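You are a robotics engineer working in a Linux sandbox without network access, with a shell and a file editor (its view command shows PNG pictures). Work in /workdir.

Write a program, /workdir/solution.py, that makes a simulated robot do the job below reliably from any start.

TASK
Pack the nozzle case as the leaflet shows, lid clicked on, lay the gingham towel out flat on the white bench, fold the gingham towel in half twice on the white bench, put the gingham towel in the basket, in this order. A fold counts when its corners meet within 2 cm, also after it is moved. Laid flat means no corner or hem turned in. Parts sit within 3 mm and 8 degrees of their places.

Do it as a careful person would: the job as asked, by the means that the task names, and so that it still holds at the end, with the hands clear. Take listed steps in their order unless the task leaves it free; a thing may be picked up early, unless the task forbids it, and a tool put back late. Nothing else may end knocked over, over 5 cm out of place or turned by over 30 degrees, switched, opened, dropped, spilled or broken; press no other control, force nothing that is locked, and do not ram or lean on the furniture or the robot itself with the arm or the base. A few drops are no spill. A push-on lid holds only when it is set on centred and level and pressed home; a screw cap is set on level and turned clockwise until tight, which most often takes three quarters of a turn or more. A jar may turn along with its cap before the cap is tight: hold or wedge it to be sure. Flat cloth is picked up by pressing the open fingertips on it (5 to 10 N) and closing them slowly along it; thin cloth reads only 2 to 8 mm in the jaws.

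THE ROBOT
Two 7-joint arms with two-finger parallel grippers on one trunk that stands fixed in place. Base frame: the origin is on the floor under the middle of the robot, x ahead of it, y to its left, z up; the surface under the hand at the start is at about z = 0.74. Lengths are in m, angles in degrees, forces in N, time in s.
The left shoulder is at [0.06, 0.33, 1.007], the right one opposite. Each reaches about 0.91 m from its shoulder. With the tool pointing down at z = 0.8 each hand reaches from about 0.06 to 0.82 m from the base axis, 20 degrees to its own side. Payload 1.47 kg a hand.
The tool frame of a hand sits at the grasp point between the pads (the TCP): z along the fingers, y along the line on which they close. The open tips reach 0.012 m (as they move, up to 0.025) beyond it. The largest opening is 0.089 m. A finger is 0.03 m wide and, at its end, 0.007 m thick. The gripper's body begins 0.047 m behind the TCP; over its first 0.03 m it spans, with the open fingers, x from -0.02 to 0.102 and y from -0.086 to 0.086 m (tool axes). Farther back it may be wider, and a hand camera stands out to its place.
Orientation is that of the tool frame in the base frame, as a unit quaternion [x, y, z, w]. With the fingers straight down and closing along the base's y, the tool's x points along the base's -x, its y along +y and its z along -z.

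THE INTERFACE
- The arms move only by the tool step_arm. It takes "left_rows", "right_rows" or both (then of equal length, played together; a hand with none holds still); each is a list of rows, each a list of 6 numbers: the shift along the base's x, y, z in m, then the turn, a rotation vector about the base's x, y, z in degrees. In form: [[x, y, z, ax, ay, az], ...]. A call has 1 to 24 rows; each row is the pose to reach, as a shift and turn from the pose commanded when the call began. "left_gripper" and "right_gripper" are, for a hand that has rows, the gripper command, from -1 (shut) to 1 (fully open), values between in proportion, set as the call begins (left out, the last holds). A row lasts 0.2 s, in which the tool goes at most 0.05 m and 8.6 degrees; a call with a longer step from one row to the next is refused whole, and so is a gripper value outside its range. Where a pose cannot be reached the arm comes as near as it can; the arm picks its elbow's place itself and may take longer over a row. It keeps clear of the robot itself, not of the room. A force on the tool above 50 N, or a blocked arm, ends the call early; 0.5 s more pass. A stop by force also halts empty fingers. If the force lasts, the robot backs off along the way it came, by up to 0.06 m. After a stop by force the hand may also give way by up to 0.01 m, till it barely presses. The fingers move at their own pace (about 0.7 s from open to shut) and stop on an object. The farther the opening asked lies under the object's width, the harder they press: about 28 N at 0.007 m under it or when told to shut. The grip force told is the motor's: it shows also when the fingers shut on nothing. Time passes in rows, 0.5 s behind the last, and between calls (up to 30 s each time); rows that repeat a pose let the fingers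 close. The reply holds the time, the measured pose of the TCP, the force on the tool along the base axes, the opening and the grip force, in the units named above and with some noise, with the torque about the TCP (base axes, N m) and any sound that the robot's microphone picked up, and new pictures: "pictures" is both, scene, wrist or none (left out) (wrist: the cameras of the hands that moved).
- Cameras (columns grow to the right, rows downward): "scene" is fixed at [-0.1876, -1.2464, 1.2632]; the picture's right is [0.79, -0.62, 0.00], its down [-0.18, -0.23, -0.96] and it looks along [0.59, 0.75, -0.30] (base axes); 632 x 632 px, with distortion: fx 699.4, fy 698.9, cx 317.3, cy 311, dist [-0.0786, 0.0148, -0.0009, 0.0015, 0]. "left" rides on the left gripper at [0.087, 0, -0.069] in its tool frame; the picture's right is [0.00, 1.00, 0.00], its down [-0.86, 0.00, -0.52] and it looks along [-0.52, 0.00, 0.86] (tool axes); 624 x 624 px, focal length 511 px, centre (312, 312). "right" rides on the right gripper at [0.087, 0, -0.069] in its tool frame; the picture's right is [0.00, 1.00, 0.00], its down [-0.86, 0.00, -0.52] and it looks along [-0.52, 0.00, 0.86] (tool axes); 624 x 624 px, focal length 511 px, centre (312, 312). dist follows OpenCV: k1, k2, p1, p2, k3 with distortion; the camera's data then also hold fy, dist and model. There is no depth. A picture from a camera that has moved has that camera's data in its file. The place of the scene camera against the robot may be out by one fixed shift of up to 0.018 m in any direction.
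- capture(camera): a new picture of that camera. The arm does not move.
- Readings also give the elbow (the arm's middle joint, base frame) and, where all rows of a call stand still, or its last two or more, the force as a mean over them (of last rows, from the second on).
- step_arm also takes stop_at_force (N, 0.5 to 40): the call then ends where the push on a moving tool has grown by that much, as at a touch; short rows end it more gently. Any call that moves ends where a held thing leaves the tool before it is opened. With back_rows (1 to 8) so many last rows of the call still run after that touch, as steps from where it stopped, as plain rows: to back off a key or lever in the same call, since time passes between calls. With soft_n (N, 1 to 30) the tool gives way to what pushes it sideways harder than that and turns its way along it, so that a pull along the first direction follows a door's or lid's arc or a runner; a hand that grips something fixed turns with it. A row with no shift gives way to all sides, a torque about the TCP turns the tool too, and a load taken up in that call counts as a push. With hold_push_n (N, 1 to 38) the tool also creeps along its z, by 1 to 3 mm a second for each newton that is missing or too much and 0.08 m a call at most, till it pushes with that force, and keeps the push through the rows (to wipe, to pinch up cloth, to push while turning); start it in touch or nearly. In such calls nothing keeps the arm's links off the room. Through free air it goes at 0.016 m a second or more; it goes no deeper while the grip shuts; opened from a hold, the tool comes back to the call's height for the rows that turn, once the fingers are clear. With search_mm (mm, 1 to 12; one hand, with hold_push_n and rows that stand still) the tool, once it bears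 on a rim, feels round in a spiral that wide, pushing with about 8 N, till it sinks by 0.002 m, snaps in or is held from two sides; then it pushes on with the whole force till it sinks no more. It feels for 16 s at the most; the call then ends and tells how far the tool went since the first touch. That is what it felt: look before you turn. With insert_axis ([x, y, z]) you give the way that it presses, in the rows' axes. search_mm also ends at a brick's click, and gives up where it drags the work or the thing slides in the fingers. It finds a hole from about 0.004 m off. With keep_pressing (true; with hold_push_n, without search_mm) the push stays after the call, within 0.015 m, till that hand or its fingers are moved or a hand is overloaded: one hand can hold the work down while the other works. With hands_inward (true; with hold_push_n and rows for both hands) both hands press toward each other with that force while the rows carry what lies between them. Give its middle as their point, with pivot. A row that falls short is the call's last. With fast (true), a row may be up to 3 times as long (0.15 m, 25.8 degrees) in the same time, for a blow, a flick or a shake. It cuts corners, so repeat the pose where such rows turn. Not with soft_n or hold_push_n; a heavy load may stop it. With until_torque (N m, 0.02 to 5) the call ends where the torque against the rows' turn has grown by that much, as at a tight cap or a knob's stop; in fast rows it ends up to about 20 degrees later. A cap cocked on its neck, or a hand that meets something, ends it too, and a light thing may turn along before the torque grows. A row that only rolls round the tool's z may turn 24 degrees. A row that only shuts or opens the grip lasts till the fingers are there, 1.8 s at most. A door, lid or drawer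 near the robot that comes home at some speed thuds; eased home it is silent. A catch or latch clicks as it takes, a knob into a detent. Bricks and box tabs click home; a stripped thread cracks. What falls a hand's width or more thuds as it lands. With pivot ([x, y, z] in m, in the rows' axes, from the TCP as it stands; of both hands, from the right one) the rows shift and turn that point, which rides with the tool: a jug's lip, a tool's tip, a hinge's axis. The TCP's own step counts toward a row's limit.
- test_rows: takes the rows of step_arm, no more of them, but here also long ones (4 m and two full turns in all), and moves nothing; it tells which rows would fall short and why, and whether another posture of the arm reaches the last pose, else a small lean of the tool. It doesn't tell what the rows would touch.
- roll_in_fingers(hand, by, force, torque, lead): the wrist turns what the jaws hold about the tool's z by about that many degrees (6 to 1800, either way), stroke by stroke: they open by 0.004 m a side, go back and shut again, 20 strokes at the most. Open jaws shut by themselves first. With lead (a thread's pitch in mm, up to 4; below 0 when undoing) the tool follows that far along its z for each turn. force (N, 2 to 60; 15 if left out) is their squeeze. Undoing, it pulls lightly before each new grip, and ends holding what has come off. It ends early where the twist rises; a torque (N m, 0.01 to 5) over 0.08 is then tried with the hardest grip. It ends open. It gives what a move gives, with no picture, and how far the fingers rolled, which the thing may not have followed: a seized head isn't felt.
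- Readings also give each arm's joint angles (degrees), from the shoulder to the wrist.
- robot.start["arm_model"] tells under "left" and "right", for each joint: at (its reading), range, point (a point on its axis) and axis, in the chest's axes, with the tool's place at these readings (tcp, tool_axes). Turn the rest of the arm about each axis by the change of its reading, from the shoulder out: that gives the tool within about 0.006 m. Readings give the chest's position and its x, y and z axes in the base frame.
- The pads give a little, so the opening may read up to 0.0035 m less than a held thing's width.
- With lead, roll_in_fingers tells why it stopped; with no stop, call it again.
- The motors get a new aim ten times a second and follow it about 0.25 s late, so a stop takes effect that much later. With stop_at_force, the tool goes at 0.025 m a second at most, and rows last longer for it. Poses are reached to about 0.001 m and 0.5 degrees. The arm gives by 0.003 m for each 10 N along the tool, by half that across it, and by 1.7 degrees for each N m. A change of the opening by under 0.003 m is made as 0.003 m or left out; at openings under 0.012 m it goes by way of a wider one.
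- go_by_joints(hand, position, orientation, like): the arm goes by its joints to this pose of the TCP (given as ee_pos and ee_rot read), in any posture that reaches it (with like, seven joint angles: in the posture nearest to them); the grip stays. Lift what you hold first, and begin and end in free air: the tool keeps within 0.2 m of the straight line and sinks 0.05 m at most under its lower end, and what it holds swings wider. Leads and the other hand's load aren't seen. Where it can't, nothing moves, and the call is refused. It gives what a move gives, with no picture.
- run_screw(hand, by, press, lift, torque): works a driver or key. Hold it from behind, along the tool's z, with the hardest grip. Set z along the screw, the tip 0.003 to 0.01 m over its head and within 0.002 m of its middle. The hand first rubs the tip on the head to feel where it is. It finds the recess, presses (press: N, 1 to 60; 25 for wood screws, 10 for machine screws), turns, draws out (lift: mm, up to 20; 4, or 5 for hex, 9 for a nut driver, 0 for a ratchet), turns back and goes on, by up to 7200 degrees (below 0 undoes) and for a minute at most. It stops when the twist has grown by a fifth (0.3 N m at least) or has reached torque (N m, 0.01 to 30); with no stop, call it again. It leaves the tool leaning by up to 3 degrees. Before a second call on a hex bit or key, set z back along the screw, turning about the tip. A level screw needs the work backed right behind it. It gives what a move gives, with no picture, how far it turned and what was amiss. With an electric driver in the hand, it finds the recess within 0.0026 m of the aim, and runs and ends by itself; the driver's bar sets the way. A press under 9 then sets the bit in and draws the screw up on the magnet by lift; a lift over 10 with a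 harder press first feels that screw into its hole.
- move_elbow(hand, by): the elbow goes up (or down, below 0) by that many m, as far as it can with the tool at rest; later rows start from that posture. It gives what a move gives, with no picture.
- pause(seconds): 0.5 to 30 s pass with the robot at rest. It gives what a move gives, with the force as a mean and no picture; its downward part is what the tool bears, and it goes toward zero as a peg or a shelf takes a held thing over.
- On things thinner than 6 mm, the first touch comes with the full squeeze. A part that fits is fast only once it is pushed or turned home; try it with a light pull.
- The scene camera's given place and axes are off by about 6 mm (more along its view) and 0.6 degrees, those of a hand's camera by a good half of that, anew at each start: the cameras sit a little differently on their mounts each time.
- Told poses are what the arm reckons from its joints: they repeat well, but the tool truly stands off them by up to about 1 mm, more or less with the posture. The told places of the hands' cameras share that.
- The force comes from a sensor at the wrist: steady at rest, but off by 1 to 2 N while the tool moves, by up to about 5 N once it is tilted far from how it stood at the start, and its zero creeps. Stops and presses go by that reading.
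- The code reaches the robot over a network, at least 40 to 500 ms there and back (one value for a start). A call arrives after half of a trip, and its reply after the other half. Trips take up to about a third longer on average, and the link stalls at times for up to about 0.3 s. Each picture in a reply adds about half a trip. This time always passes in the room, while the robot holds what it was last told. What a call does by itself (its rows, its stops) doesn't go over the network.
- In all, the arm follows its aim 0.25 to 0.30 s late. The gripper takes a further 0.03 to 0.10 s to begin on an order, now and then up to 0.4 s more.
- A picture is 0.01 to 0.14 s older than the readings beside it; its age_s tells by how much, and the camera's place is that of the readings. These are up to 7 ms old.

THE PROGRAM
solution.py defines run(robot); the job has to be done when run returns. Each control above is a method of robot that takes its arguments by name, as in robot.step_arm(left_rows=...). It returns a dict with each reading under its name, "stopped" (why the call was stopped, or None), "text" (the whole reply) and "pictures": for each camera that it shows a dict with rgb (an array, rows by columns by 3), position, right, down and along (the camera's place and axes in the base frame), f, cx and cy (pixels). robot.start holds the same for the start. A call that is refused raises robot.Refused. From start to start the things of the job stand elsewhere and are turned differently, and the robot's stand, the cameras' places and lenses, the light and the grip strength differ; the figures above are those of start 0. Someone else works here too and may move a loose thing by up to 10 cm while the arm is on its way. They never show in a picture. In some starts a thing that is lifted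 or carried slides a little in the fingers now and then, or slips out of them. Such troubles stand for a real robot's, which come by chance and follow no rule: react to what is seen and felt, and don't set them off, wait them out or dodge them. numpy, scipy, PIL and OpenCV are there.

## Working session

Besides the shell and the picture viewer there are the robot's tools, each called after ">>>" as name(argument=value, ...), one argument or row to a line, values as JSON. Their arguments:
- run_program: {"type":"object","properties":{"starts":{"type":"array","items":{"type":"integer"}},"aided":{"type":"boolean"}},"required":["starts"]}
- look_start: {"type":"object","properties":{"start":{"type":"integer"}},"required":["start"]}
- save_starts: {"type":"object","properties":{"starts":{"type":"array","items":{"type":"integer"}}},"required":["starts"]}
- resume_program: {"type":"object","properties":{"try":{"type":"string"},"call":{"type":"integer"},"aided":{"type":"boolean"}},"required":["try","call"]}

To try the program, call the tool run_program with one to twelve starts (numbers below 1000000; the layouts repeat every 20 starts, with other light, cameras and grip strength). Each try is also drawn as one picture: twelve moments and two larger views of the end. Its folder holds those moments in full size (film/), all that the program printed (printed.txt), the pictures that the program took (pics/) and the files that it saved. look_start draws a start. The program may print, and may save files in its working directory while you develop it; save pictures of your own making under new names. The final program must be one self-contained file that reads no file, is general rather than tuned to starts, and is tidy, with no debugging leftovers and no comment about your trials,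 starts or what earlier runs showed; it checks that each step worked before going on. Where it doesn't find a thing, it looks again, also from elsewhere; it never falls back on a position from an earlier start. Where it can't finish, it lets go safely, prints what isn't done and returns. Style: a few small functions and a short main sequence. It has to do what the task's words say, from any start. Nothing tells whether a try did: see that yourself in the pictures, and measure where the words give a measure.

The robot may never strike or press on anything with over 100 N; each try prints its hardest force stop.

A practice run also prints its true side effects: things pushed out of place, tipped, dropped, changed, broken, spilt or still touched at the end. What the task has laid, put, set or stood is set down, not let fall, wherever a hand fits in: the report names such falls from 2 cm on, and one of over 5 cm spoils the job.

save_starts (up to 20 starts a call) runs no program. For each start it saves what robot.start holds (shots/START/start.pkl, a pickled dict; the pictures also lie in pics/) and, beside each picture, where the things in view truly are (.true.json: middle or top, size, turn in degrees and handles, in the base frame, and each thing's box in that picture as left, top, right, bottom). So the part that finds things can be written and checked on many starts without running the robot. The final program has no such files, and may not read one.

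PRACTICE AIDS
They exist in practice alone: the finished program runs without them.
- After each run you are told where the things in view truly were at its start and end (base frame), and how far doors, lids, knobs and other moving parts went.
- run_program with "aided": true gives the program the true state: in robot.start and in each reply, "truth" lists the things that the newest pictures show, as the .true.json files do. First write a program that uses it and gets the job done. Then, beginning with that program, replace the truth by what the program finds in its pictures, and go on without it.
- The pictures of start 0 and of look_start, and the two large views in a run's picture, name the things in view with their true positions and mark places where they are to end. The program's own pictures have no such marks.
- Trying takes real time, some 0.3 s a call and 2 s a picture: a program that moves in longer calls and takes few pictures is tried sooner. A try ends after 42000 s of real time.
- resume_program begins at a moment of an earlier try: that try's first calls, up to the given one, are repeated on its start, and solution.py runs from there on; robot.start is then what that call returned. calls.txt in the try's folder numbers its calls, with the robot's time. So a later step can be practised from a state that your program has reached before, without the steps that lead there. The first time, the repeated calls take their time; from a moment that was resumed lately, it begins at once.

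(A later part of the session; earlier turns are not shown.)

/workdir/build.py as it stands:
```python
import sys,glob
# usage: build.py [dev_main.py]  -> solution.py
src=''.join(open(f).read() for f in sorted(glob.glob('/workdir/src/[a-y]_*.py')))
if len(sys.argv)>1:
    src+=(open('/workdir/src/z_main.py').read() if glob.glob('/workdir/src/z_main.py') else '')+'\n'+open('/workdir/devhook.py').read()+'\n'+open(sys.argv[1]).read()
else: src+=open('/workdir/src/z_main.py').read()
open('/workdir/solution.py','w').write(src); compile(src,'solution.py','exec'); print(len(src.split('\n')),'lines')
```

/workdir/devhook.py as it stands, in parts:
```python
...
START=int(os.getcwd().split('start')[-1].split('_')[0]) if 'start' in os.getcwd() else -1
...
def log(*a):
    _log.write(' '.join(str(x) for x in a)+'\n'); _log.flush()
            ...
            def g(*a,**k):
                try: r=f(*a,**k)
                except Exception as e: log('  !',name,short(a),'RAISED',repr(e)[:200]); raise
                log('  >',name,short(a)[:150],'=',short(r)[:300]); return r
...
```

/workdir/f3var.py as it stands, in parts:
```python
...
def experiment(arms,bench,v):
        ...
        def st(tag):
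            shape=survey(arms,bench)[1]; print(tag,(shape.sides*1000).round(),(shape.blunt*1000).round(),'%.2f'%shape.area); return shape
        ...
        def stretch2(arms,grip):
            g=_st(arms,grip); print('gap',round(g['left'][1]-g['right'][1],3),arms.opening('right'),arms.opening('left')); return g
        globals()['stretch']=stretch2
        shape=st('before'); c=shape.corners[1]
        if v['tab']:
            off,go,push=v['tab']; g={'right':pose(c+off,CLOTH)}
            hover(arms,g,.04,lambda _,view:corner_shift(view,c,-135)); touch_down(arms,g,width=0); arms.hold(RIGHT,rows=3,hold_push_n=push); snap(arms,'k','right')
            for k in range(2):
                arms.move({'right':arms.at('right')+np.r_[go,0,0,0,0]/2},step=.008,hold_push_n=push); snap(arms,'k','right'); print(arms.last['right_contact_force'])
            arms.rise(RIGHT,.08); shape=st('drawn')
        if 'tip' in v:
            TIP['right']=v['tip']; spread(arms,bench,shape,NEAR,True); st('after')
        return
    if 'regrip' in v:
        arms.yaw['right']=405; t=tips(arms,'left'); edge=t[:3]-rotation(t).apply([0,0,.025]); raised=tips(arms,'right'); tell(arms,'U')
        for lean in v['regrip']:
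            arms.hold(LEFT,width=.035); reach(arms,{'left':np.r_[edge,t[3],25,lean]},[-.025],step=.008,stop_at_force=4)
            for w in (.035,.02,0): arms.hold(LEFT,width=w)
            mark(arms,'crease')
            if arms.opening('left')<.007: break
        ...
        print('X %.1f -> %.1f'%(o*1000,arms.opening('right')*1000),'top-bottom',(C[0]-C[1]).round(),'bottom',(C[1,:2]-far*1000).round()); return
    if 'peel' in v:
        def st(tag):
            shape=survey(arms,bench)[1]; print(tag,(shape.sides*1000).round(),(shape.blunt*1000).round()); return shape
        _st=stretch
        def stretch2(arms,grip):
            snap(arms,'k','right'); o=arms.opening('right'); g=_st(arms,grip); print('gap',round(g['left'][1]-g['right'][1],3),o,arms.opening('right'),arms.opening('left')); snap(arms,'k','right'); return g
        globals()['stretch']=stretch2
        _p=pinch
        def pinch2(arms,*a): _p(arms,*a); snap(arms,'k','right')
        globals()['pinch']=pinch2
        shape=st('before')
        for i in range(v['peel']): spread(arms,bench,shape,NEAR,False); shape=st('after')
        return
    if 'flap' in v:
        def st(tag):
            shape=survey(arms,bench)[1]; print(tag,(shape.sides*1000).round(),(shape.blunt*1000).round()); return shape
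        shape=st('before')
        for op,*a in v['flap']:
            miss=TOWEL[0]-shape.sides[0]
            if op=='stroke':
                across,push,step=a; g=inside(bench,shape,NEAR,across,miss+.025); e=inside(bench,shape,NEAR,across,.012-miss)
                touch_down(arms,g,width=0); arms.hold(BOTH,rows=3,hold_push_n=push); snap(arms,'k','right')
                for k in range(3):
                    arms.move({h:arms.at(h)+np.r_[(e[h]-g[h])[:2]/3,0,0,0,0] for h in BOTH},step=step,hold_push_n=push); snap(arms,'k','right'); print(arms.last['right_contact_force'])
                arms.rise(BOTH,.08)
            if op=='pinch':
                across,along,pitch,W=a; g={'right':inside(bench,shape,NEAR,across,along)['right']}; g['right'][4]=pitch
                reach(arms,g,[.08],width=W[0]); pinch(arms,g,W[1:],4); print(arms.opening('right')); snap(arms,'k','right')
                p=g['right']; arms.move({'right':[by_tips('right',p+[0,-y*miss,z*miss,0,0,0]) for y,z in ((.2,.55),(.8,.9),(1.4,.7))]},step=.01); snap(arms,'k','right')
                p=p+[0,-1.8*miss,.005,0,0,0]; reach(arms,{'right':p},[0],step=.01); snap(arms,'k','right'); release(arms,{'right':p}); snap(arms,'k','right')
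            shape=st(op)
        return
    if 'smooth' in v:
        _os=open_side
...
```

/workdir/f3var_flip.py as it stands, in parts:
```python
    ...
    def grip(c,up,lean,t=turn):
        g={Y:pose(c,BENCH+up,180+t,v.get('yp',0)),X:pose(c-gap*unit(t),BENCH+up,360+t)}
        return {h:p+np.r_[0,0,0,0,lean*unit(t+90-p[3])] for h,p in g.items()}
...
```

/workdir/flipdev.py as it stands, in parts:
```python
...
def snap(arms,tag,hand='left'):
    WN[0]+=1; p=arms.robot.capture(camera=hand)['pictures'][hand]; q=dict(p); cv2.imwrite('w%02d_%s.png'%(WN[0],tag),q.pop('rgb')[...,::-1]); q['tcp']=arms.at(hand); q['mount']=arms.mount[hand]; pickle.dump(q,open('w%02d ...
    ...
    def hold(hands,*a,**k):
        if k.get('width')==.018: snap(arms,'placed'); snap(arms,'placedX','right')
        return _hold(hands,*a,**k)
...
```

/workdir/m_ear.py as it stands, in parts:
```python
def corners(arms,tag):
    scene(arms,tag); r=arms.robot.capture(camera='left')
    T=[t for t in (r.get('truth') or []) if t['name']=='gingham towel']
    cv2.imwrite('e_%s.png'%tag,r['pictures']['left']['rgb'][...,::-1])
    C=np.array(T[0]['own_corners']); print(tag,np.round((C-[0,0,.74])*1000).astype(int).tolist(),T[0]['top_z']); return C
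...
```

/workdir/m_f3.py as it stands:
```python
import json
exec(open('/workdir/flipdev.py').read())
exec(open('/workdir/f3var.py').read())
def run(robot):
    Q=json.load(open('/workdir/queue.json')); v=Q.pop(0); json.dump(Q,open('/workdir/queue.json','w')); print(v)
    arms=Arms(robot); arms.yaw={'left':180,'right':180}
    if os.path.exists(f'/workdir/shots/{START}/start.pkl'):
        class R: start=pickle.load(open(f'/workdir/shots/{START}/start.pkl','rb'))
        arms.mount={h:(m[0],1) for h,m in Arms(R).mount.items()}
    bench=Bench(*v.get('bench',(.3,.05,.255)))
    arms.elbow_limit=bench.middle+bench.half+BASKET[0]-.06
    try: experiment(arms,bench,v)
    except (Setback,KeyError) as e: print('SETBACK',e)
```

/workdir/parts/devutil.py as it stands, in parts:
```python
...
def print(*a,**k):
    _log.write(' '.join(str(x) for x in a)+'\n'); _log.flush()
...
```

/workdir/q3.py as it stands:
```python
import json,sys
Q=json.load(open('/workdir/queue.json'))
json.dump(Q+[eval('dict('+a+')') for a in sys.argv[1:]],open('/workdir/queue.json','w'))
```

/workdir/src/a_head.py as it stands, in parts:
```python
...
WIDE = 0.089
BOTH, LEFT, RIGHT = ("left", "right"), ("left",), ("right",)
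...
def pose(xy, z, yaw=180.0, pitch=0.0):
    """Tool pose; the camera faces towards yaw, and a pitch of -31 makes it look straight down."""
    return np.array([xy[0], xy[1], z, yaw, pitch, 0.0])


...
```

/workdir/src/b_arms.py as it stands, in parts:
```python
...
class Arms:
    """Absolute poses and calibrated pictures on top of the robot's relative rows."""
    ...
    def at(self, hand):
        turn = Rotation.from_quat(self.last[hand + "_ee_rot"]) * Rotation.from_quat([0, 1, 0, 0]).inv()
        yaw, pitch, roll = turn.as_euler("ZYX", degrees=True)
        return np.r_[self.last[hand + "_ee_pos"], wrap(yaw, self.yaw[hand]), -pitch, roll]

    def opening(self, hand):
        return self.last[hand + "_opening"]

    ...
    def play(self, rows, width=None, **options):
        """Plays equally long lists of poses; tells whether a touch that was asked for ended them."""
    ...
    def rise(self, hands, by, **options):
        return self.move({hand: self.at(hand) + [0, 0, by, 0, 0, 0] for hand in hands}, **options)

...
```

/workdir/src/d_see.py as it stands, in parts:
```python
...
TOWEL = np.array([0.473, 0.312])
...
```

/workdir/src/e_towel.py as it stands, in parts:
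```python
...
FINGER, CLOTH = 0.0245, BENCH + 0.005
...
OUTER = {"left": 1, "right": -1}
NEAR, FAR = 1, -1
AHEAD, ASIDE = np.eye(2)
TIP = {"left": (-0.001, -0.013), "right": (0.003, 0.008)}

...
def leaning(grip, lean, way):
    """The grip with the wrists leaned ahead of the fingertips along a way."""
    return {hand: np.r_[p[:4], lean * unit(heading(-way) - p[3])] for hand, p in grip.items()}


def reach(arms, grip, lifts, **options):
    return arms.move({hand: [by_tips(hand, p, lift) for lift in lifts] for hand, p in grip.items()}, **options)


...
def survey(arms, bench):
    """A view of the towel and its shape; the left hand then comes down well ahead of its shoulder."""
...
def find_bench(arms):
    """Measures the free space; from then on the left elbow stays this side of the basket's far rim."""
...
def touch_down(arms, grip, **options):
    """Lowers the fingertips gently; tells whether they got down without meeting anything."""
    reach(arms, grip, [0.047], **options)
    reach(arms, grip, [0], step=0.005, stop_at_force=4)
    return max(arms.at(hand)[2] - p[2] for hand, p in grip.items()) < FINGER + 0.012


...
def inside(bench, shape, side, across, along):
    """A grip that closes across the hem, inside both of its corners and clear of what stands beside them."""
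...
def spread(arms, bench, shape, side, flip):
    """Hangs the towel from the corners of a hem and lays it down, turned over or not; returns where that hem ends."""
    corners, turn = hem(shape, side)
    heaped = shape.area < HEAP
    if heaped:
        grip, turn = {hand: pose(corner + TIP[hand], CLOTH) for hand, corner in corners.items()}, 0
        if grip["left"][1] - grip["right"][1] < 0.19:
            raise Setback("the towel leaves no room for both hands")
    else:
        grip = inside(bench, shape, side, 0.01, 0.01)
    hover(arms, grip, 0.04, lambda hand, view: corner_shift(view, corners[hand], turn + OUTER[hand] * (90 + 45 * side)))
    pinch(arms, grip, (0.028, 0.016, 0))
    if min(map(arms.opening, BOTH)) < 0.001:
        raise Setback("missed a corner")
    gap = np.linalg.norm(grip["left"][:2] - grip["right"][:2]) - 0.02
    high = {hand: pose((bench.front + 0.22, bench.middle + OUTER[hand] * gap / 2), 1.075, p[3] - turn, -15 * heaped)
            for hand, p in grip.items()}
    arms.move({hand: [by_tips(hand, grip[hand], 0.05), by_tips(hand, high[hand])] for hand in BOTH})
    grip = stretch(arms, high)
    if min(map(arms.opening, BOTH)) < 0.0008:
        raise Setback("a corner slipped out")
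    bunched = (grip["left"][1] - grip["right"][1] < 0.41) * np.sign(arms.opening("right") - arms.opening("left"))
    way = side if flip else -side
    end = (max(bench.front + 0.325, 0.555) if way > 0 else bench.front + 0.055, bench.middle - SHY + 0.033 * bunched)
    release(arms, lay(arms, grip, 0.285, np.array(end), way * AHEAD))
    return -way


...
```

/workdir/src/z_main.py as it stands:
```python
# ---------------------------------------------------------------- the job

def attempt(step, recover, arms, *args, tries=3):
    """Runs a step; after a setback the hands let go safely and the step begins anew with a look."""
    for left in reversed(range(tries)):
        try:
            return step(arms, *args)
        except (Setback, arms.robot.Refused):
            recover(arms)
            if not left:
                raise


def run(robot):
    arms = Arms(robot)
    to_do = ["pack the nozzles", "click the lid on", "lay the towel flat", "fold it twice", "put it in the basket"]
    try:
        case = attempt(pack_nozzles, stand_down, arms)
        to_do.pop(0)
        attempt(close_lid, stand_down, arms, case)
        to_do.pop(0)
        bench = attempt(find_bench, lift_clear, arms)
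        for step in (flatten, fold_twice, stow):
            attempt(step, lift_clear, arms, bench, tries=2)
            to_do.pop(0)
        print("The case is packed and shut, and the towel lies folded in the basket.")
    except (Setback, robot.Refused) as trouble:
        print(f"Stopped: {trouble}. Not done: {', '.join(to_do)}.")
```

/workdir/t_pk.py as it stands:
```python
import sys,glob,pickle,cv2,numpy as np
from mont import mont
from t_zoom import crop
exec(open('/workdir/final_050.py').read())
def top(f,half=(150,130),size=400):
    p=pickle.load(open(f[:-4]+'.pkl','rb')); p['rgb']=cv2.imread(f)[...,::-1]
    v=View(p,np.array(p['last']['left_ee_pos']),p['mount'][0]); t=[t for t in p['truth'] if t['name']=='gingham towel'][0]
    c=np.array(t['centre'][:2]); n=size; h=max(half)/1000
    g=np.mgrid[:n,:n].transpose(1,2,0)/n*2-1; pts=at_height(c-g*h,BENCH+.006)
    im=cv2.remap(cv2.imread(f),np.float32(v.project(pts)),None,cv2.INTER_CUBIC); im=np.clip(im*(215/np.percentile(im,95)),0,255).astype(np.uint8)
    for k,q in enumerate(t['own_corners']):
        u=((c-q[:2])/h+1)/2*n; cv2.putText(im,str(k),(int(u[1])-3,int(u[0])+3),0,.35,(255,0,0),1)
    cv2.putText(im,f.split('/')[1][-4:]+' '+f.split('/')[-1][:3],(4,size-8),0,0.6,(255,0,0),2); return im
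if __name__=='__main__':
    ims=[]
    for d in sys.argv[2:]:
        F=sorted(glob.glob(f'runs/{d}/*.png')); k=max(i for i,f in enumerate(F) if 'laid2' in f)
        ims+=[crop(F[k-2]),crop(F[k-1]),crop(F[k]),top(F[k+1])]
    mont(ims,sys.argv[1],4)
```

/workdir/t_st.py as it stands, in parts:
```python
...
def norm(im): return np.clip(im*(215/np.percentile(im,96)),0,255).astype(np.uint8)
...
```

View /workdir/v/a.png

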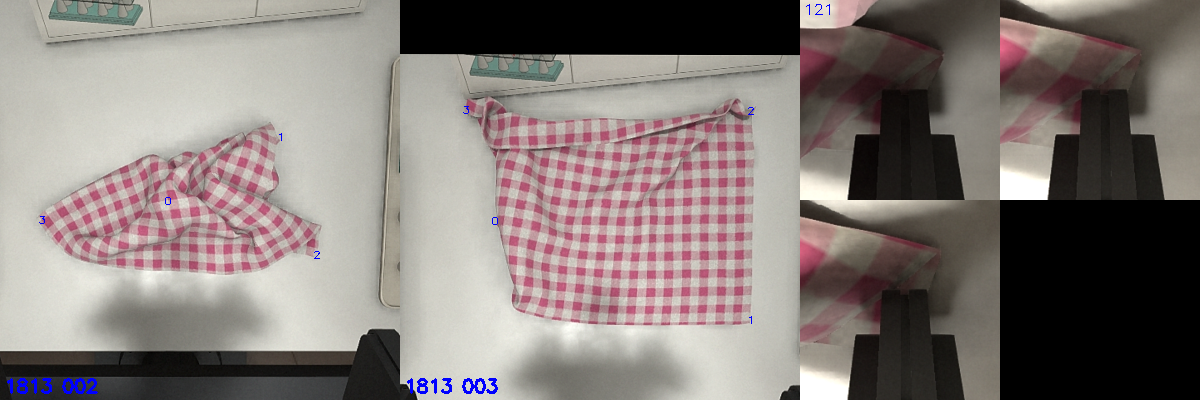

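```bash
cd /workdir && python3 - <<'E'
s=open('src/e_towel.py').read()
s=s.replace('''{hand: pose(corner + TIP[hand], CLOTH) for hand, corner in corners.items()}, 0''','''{hand: pose(corner + TIP[hand][:2], CLOTH, TIP[hand][2]) for hand, corner in corners.items()}, 0''')
s=s.replace('''TIP = {"left": (-0.001, -0.013), "right": (0.003, 0.008)}''','''TIP = {"left": (-0.001, -0.013, 180), "right": (0.003, 0.008, 180)}''')
s=s.replace('''    high = {hand: pose((bench.front + 0.22, bench.middle + OUTER[hand] * gap / 2), 1.075, p[3] - turn, -15 * heaped)
            for hand, p in grip.items()}
''','''    high = {hand: pose((bench.front + 0.22, bench.middle + OUTER[hand] * gap / 2), 1.075, p[3] - turn)
            for hand, p in grip.items()}
    high = leaning(high, 15 * heaped, -AHEAD)
''')
open('src/e_towel.py','w').write(s)
s=open('f3var.py').read()
s=s.replace("            TIP['right']=v['tip']; spread(","""            _p=pinch
            def pinch2(arms,*a): snap(arms,'k','right'); _p(arms,*a); snap(arms,'k','right')
            globals()['pinch']=pinch2
            TIP['right']=v['tip']; spread(""")
s=s.replace("g=_st(arms,grip); print('gap',round(g['left'][1]-g['right'][1],3),arms.opening('right'),arms.opening('left')); return g\n        globals()['stretch']=stretch2\n        shape=st('before'); c=","g=_st(arms,grip); snap(arms,'k','right'); print('gap',round(g['left'][1]-g['right'][1],3),arms.opening('right'),arms.opening('left')); return g\n        globals()['stretch']=stretch2\n        shape=st('before'); c=")
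open('f3var.py','w').write(s)
E
python3 - <<'E'
import numpy as np
exec(open('/workdir/src/a_head.py').read()); exec(open('/workdir/src/b_arms.py').read()); exec(open('/workdir/src/d_see.py').read()); exec(open('/workdir/src/e_towel.py').read())
print(leaning({'l':pose((0,0),1,180)},15,-AHEAD))
E
python3 build.py m_f3.py; echo '[]' > queue.json; python3 q3.py "bench=(0.213,-0.014,0.261),tab=0,tip=(.009,-.011,270)"
```

```text
{'l': array([ 0.0000000e+00,  0.0000000e+00,  1.0000000e+00,  1.8000000e+02,
       -1.5000000e+01, -1.8369702e-15])}
1321 lines
```

>>> resume_program(
  try="112_start1813",
  call=19,
  aided=true,
)

```text
start 1813: the program ran to its end; ended at 79 s after 26 calls; force stops 0; side effects: nz towel is still touched; picture: runs/122_start1813/film.png
truly, at the start (base frame, m): nozzle case middle [0.453, -0.385, 0.76], turned -93.0 degrees; large piping nozzle middle [0.372, -0.316, 0.764], turned -93.0 degrees; large piping nozzle middle [0.305, -0.355, 0.764], turned -93.0 degrees; large piping nozzle middle [0.367, -0.402, 0.764], turned -93.0 degrees; large piping nozzle middle [0.3, -0.441, 0.764], turned -93.0 degrees; small piping nozzle middle [0.307, -0.312, 0.759], turned -93.0 degrees; small piping nozzle middle [0.37, -0.359, 0.759], turned -93.0 degrees; small piping nozzle middle [0.302, -0.398, 0.759], turned -93.0 degrees; small piping nozzle middle [0.365, -0.445, 0.759], turned -93.0 degrees; nozzle case lid middle [0.538, -0.39, 0.769], turned -93.0 degrees; gingham towel middle [0.404, -0.027, 0.762], its own corners [[0.391, -0.003, 0.741], [0.473, -0.15, 0.745], [0.324, -0.132, 0.741], [0.367, 0.143, 0.761]], 21% lying open; white bench top [0.546, -0.005, 0.74], turned -90.0 degrees; draining tray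 middle [0.413, -0.383, 0.744], turned -93.0 degrees; nozzle leaflet middle [0.716, -0.041, 0.873], turned -84.0 degrees; basket middle [0.399, 0.371, 0.762], turned -89.0 degrees
truly, at the end (base frame, m): nozzle case middle [0.424, -0.38, 0.76], turned -96.0 degrees; large piping nozzle middle [0.372, -0.316, 0.764], turned -93.0 degrees; large piping nozzle middle [0.305, -0.355, 0.764], turned -93.0 degrees; large piping nozzle middle [0.367, -0.402, 0.764], turned -93.0 degrees; large piping nozzle middle [0.3, -0.441, 0.764], turned -93.0 degrees; small piping nozzle middle [0.307, -0.312, 0.759], turned -93.0 degrees; small piping nozzle middle [0.37, -0.359, 0.759], turned -93.0 degrees; small piping nozzle middle [0.302, -0.398, 0.759], turned -93.0 degrees; small piping nozzle middle [0.365, -0.445, 0.759], turned -93.0 degrees; nozzle case lid middle [0.538, -0.39, 0.769], turned -93.0 degrees; gingham towel middle [0.376, -0.049, 0.749], its own corners [[0.254, 0.192, 0.741], [0.222, -0.274, 0.744], [0.375, -0.217, 0.746], [0.473, 0.147, 0.823]], 75% lying open; white bench top [0.546, -0.005, 0.74], turned -90.0 degrees; draining tray middle [0.413, -0.383, 0.744], turned -93.0 degrees; basket middle [0.399, 0.371, 0.762], turned -89.0 degrees; nozzle leaflet middle [0.716, -0.041, 0.873], turned -84.0 degrees; purple t-shirt middle [0.703, 0.413, 0.776], its own corners (two of the hem, then the upper outer ends) [[0.71, 0.333, 0.745], [0.701, 0.406, 0.745], [0.803, 0.461, 0.745], [0.628, 0.358, 0.745]], the middle of its top edge [0.728, 0.497, 0.749], 21% lying open
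{'bench': [0.213, -0.014, 0.261], 'tab': 0, 'tip': [0.009, -0.011, 270]}
before [282. 158. 315.  29.] [12. 11.  7. 15.] 0.21
gap 0.409 0.0013 0.002
SETBACK stopped in row 11 (right hand): the held thing left the tool; the commanded pose is now the measured one
```

```bash
cd /workdir && python3 -c "
import cv2,glob,numpy as np
from t_st import norm
F=sorted(glob.glob('runs/122_*/w*_k.png'))
cv2.imwrite('v/a.png',np.hstack([cv2.resize(norm(cv2.imread(f)[160:560,112:512]),(330,330),interpolation=cv2.INTER_AREA) for f in F]))"; grep -v TRUE runs/122*/log.txt | tail -14 | cut -c1-200
```

```text
    44.0 l[0.3618, 0.1346, 0.8167]y180 F[0.2, -0.8, 0.2] o40.3 e[0.08, 0.32, 1.3] r[0.3362, -0.1369, 0.8159]y270 F[-0.1, 0.0, -0.2] o39.9 e[0.05, -0.3, 1.3]   
    46.7 l[0.3608, 0.1353, 0.7686]y180 F[0.0, -0.3, 0.2] o40.3 e[0.12, 0.29, 1.3] r[0.3367, -0.1371, 0.77]y270 F[0.1, -0.1, 0.2] o39.9 e[0.1, -0.3, 1.3]  {'stop_at_force': 4} 
    48.0 l[0.3611, 0.135, 0.7642]y180 F[-1.7, 0.8, 7.2] o40.9 e[0.12, 0.29, 1.3] r[0.3382, -0.1358, 0.7653]y270 F[-0.1, -0.3, 4.7] o40.3 e[0.11, -0.3, 1.3]  {'hold_push_n': 6} 
    49.8 l[0.3623, 0.1344, 0.7653]y180 F[-0.7, 0.2, 6.1] o28.1 e[0.12, 0.29, 1.3] r[0.3395, -0.1358, 0.7666]y270 F[0.8, -0.3, 7.2] o26.7 e[0.11, -0.3, 1.3] w0.028 {'hold_push_n': 6} 
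    55.5 l[0.3622, 0.1357, 0.7655]y180 F[0.2, 1.5, 7.1] o16.8 e[0.12, 0.29, 1.3] r[0.3387, -0.1359, 0.7668]y270 F[0.4, -0.1, 5.4] o14.9 e[0.11, -0.3, 1.3] w0.016 {'hold_push_n': 6} 
    61.4 l[0.3613, 0.1353, 0.7648]y180 F[-1.4, 1.0, 6.1] o2.0 e[0.12, 0.29, 1.3] r[0.3387, -0.136, 0.7663]y270 F[-0.5, -0.3, 5.9] o1.3 e[0.11, -0.3, 1.3] w0.000 {'hold_push_n': 6} 
    64.2 l[0.427, 0.1122, 1.0968]y180 F[-0.1, -0.4, -0.4] o2.0 e[0.02, 0.36, 1.3] r[0.4259, -0.1418, 1.0965]y270 F[0.4, 0.0, -0.1] o1.3 e[-0.03, -0.3, 1.29]   
    65.5 l[0.4269, 0.1122, 1.0964]y180 F[-0.1, -0.3, -0.3] o2.0 e[0.02, 0.36, 1.3] r[0.425, -0.1411, 1.0965]y270 F[0.4, 0.4, -0.3] o1.3 e[-0.03, -0.3, 1.29]   
    69.9 l[0.4264, 0.1946, 1.0985]y180 F[-0.1, -2.7, -0.3] o2.0 e[-0.01, 0.4, 1.29] r[0.4266, -0.2221, 1.0981]y270 F[0.5, 2.7, -0.2] o1.3 e[-0.05, -0.31, 1.28]  {'stop_at_force': 3} STOP stopped in ro
    71.3 l[0.4264, 0.1945, 1.0984]y180 F[-0.2, -2.8, -0.3] o2.0 e[-0.01, 0.4, 1.29] r[0.4265, -0.2222, 1.098]y270 F[0.5, 2.8, -0.2] o1.3 e[-0.05, -0.31, 1.28]   
    72.2 l[0.4267, 0.1915, 1.0991]y180 F[0.2, -0.6, -0.3] o2.0 e[-0.01, 0.39, 1.29] r[0.4265, -0.2194, 1.0989]y270 F[0.4, 1.0, -0.2] o1.3 e[-0.05, -0.31, 1.28]   
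    73.5 l[0.4266, 0.1913, 1.0993]y180 F[0.0, -0.9, -0.3] o2.0 e[-0.01, 0.39, 1.29] r[0.4265, -0.2192, 1.099]y270 F[0.3, 0.8, -0.3] o1.3 e[-0.05, -0.31, 1.28]   
    76.1 l[0.1977, 0.1419, 1.0789]y180 F[-0.1, -0.5, -0.1] o1.7 e[-0.02, 0.38, 1.29] r[0.2085, -0.2539, 1.0769]y270 F[-0.2, -0.3, -0.3] o0.7 e[-0.1, -0.31, 1.26]   
    79.1 l[0.4693, 0.1469, 0.8278]y180 F[-0.3, -0.1, 0.0] o1.7 e[0.13, 0.3, 1.3] r[0.4705, -0.2607, 0.8281]y270 F[0.2, 0.2, 0.0] o0.0 e[0.1, -0.32, 1.3]   STOP stopped in row 11 (right hand): the held
```

View /workdir/v/a.png

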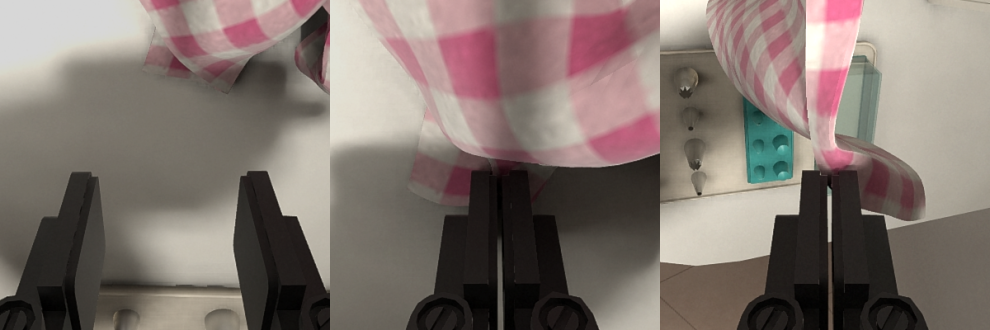

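```bash
cd /workdir && python3 - <<'E'
s=open('f3var.py').read()
s=s.replace("            if op=='pinch':","""            if op=='part':
                side,across,push,shift=a; miss=min(TOWEL[0]-shape.sides[1-side],.06); g={'right':inside(bench,shape,side,across,miss+.002)['right']}; g['right'][3]-=90
                reach(arms,g,[.08],width=.014); touch_down(arms,g); arms.hold(g,rows=3,hold_push_n=push); snap(arms,'k','right')
                for i,w in enumerate((.029,.044,.059,.074,WIDE)):
                    arms.play({'right':[arms.at('right')-[0,shift,0,0,0,0]]*3},hold_push_n=push,width=w)
                    if i in (2,4): snap(arms,'k','right')
                arms.rise(RIGHT,.08)
            if op=='pinch':""",1)
open('f3var.py','w').write(s)
E
python3 build.py m_f3.py; echo '[]' > queue.json; python3 q3.py "bench=(0.213,-0.014,0.261),flap=[('part',1,.025,6,0),('part',-1,.025,6,0)]"
```

```text
1321 lines
```

>>> resume_program(
  try="112_start1813",
  call=56,
  aided=true,
)

```text
start 1813: the program ran to its end; ended at 168 s after 41 calls; force stops 0; side effects: none; picture: runs/123_start1813/film.png
truly, at the start (base frame, m): nozzle case middle [0.453, -0.385, 0.76], turned -93.0 degrees; large piping nozzle middle [0.372, -0.316, 0.764], turned -93.0 degrees; large piping nozzle middle [0.305, -0.355, 0.764], turned -93.0 degrees; large piping nozzle middle [0.367, -0.402, 0.764], turned -93.0 degrees; large piping nozzle middle [0.3, -0.441, 0.764], turned -93.0 degrees; small piping nozzle middle [0.307, -0.312, 0.759], turned -93.0 degrees; small piping nozzle middle [0.37, -0.359, 0.759], turned -93.0 degrees; small piping nozzle middle [0.302, -0.398, 0.759], turned -93.0 degrees; small piping nozzle middle [0.365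, -0.445, 0.759], turned -93.0 degrees; nozzle case lid middle [0.538, -0.39, 0.769], turned -93.0 degrees; gingham towel middle [0.404, -0.027, 0.762], its own corners [[0.391, -0.003, 0.741], [0.473, -0.15, 0.745], [0.324, -0.132, 0.741], [0.367, 0.143, 0.761]], 21% lying open; white bench top [0.546, -0.005, 0.74], turned -90.0 degrees; draining tray middle [0.413, -0.383, 0.744], turned -93.0 degrees; nozzle leaflet middle [0.716, -0.041, 0.873], turned -84.0 degrees; basket middle [0.399, 0.371, 0.762], turned -89.0 degrees
truly, at the end (base frame, m): nozzle case middle [0.453, -0.385, 0.76], turned -93.0 degrees; large piping nozzle middle [0.342, -0.31, 0.764], turned -92.0 degrees; large piping nozzle middle [0.305, -0.355, 0.764], turned -93.0 degrees; large piping nozzle middle [0.367, -0.402, 0.764], turned -93.0 degrees; large piping nozzle middle [0.3, -0.441, 0.764], turned -93.0 degrees; small piping nozzle middle [0.307, -0.312, 0.759], turned -93.0 degrees; small piping nozzle middle [0.37, -0.359, 0.759], turned -93.0 degrees; small piping nozzle middle [0.302, -0.398, 0.759], turned -93.0 degrees; small piping nozzle middle [0.365, -0.445, 0.759], turned -93.0 degrees; nozzle case lid middle [0.538, -0.39, 0.769], turned -93.0 degrees; gingham towel middle [0.391, -0.095, 0.742], its own corners [[0.246, 0.141, 0.741], [0.23, -0.241, 0.743], [0.531, -0.255, 0.745], [0.555, 0.123, 0.755]], 89% lying open; white bench top [0.546, -0.005, 0.74], turned -90.0 degrees; draining tray middle [0.413, -0.383, 0.744], turned -93.0 degrees; basket middle [0.399, 0.371, 0.762], turned -89.0 degrees; nozzle leaflet middle [0.716, -0.041, 0.873], turned -84.0 degrees; purple t-shirt middle [0.703, 0.413, 0.776], its own corners (two of the hem, then the upper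 outer ends) [[0.71, 0.333, 0.745], [0.701, 0.406, 0.745], [0.803, 0.461, 0.745], [0.628, 0.358, 0.745]], the middle of its top edge [0.728, 0.497, 0.749], 21% lying open
{'bench': [0.213, -0.014, 0.261], 'flap': [['part', 1, 0.025, 6, 0], ['part', -1, 0.025, 6, 0]]}
before [428. 311. 424. 313.] [1. 5. 3. 3.]
part [428. 315. 421. 313.] [2. 3. 3. 3.]
part [416. 318. 426. 312.] [2. 4. 2. 3.]
```

```bash
cd /workdir && cat > t_o.py <<'E'
import cv2,numpy as np,glob,sys
# t_o.py RUN first: overviews in a row, wrist snaps below
ims=[cv2.resize(cv2.imread(f)[60:480,60:624],(400,298),interpolation=cv2.INTER_AREA) for f in sorted(glob.glob(f'runs/{sys.argv[1]}_*/*_left_overview.png'))][int(sys.argv[2]):][:6]
ims+=[ims[0]*0]*(-len(ims)%3); rows=[np.hstack(ims[i:i+3]) for i in range(0,len(ims),3)]
from t_st import norm
K=[cv2.resize(norm(cv2.imread(f)[200:560,132:492]),(200,200),interpolation=cv2.INTER_AREA) for f in sorted(glob.glob(f'runs/{sys.argv[1]}_*/w*_k.png'))[:6]]
if K: rows.append(np.hstack(K+[K[0]*0]*(6-len(K))))
cv2.imwrite('v/a.png',np.vstack(rows))
E
python3 t_o.py 123 0
```

```text
(no output)
```

View /workdir/v/a.png

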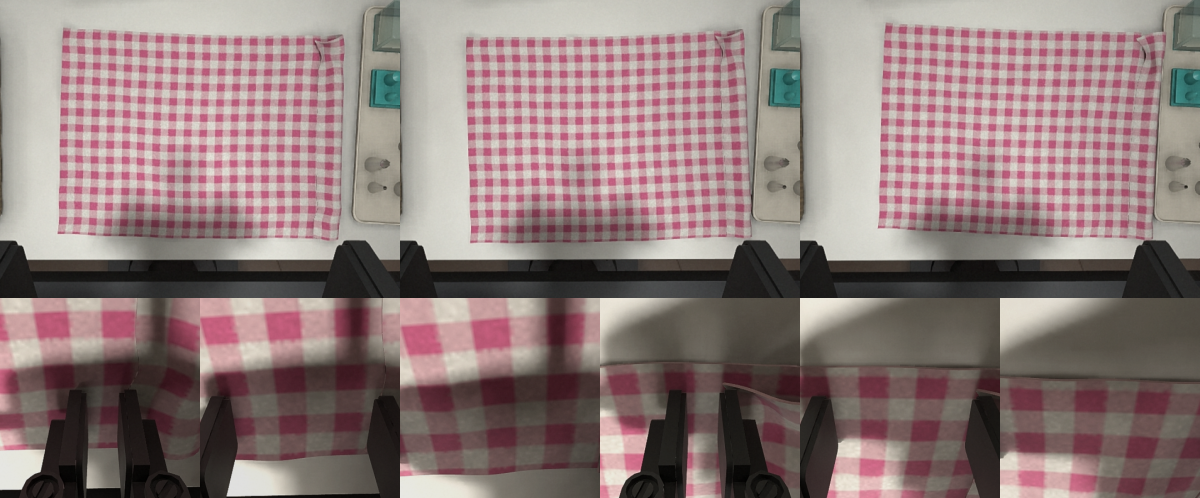

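```bash
cd /workdir && cat m_cl.py && cat > m_r1b.py <<'E'
exec(open('/workdir/flipdev.py').read())
VAR=[(.009,-.005,270),(.009,.001,270),(-.006,.008,180),(.003,.002,180)]
def run(robot):
    arms=Arms(robot); TIP['right']=VAR[START//100%10%len(VAR)]; out=[TIP['right']]
    _st=stretch
    def stretch2(arms,grip):
        o=arms.opening('right'); g=_st(arms,grip); snap(arms,'k','right'); out.append('gap %.0f o %.1f>%.1f'%((g['left'][1]-g['right'][1])*1000,o*1000,arms.opening('right')*1000)); return g
    globals()['stretch']=stretch2
    bench=find_bench(arms)
    try:
        spread(arms,bench,survey(arms,bench)[1],NEAR,True); s=survey(arms,bench)[1]; out+=[(s.sides*1000).round(),(s.blunt*1000).round(),'%.2f'%s.area]
    except Setback as e: out.append(str(e)[:60])
    log('RESULT',*out)
E
python3 build.py m_r1b.py
```

```text
exec(open('/workdir/m_log.py').read())
V={}
class Timeout(BaseException): pass
_play2=Arms.play
def play2(self,*a,**k):
    if self.last['time_s']>LIMIT: raise Timeout()
    return _play2(self,*a,**k)
Arms.play=play2
_run=run
LIMIT=560
def pack_nozzles(arms): return None
def close_lid(arms,case): arms.move({'right':pose((0.45,-0.33),0.9,150)})
def run(robot):
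    try: _run(robot)
    except Timeout: log('TIMEOUT'); print('timeout')
1321 lines
```

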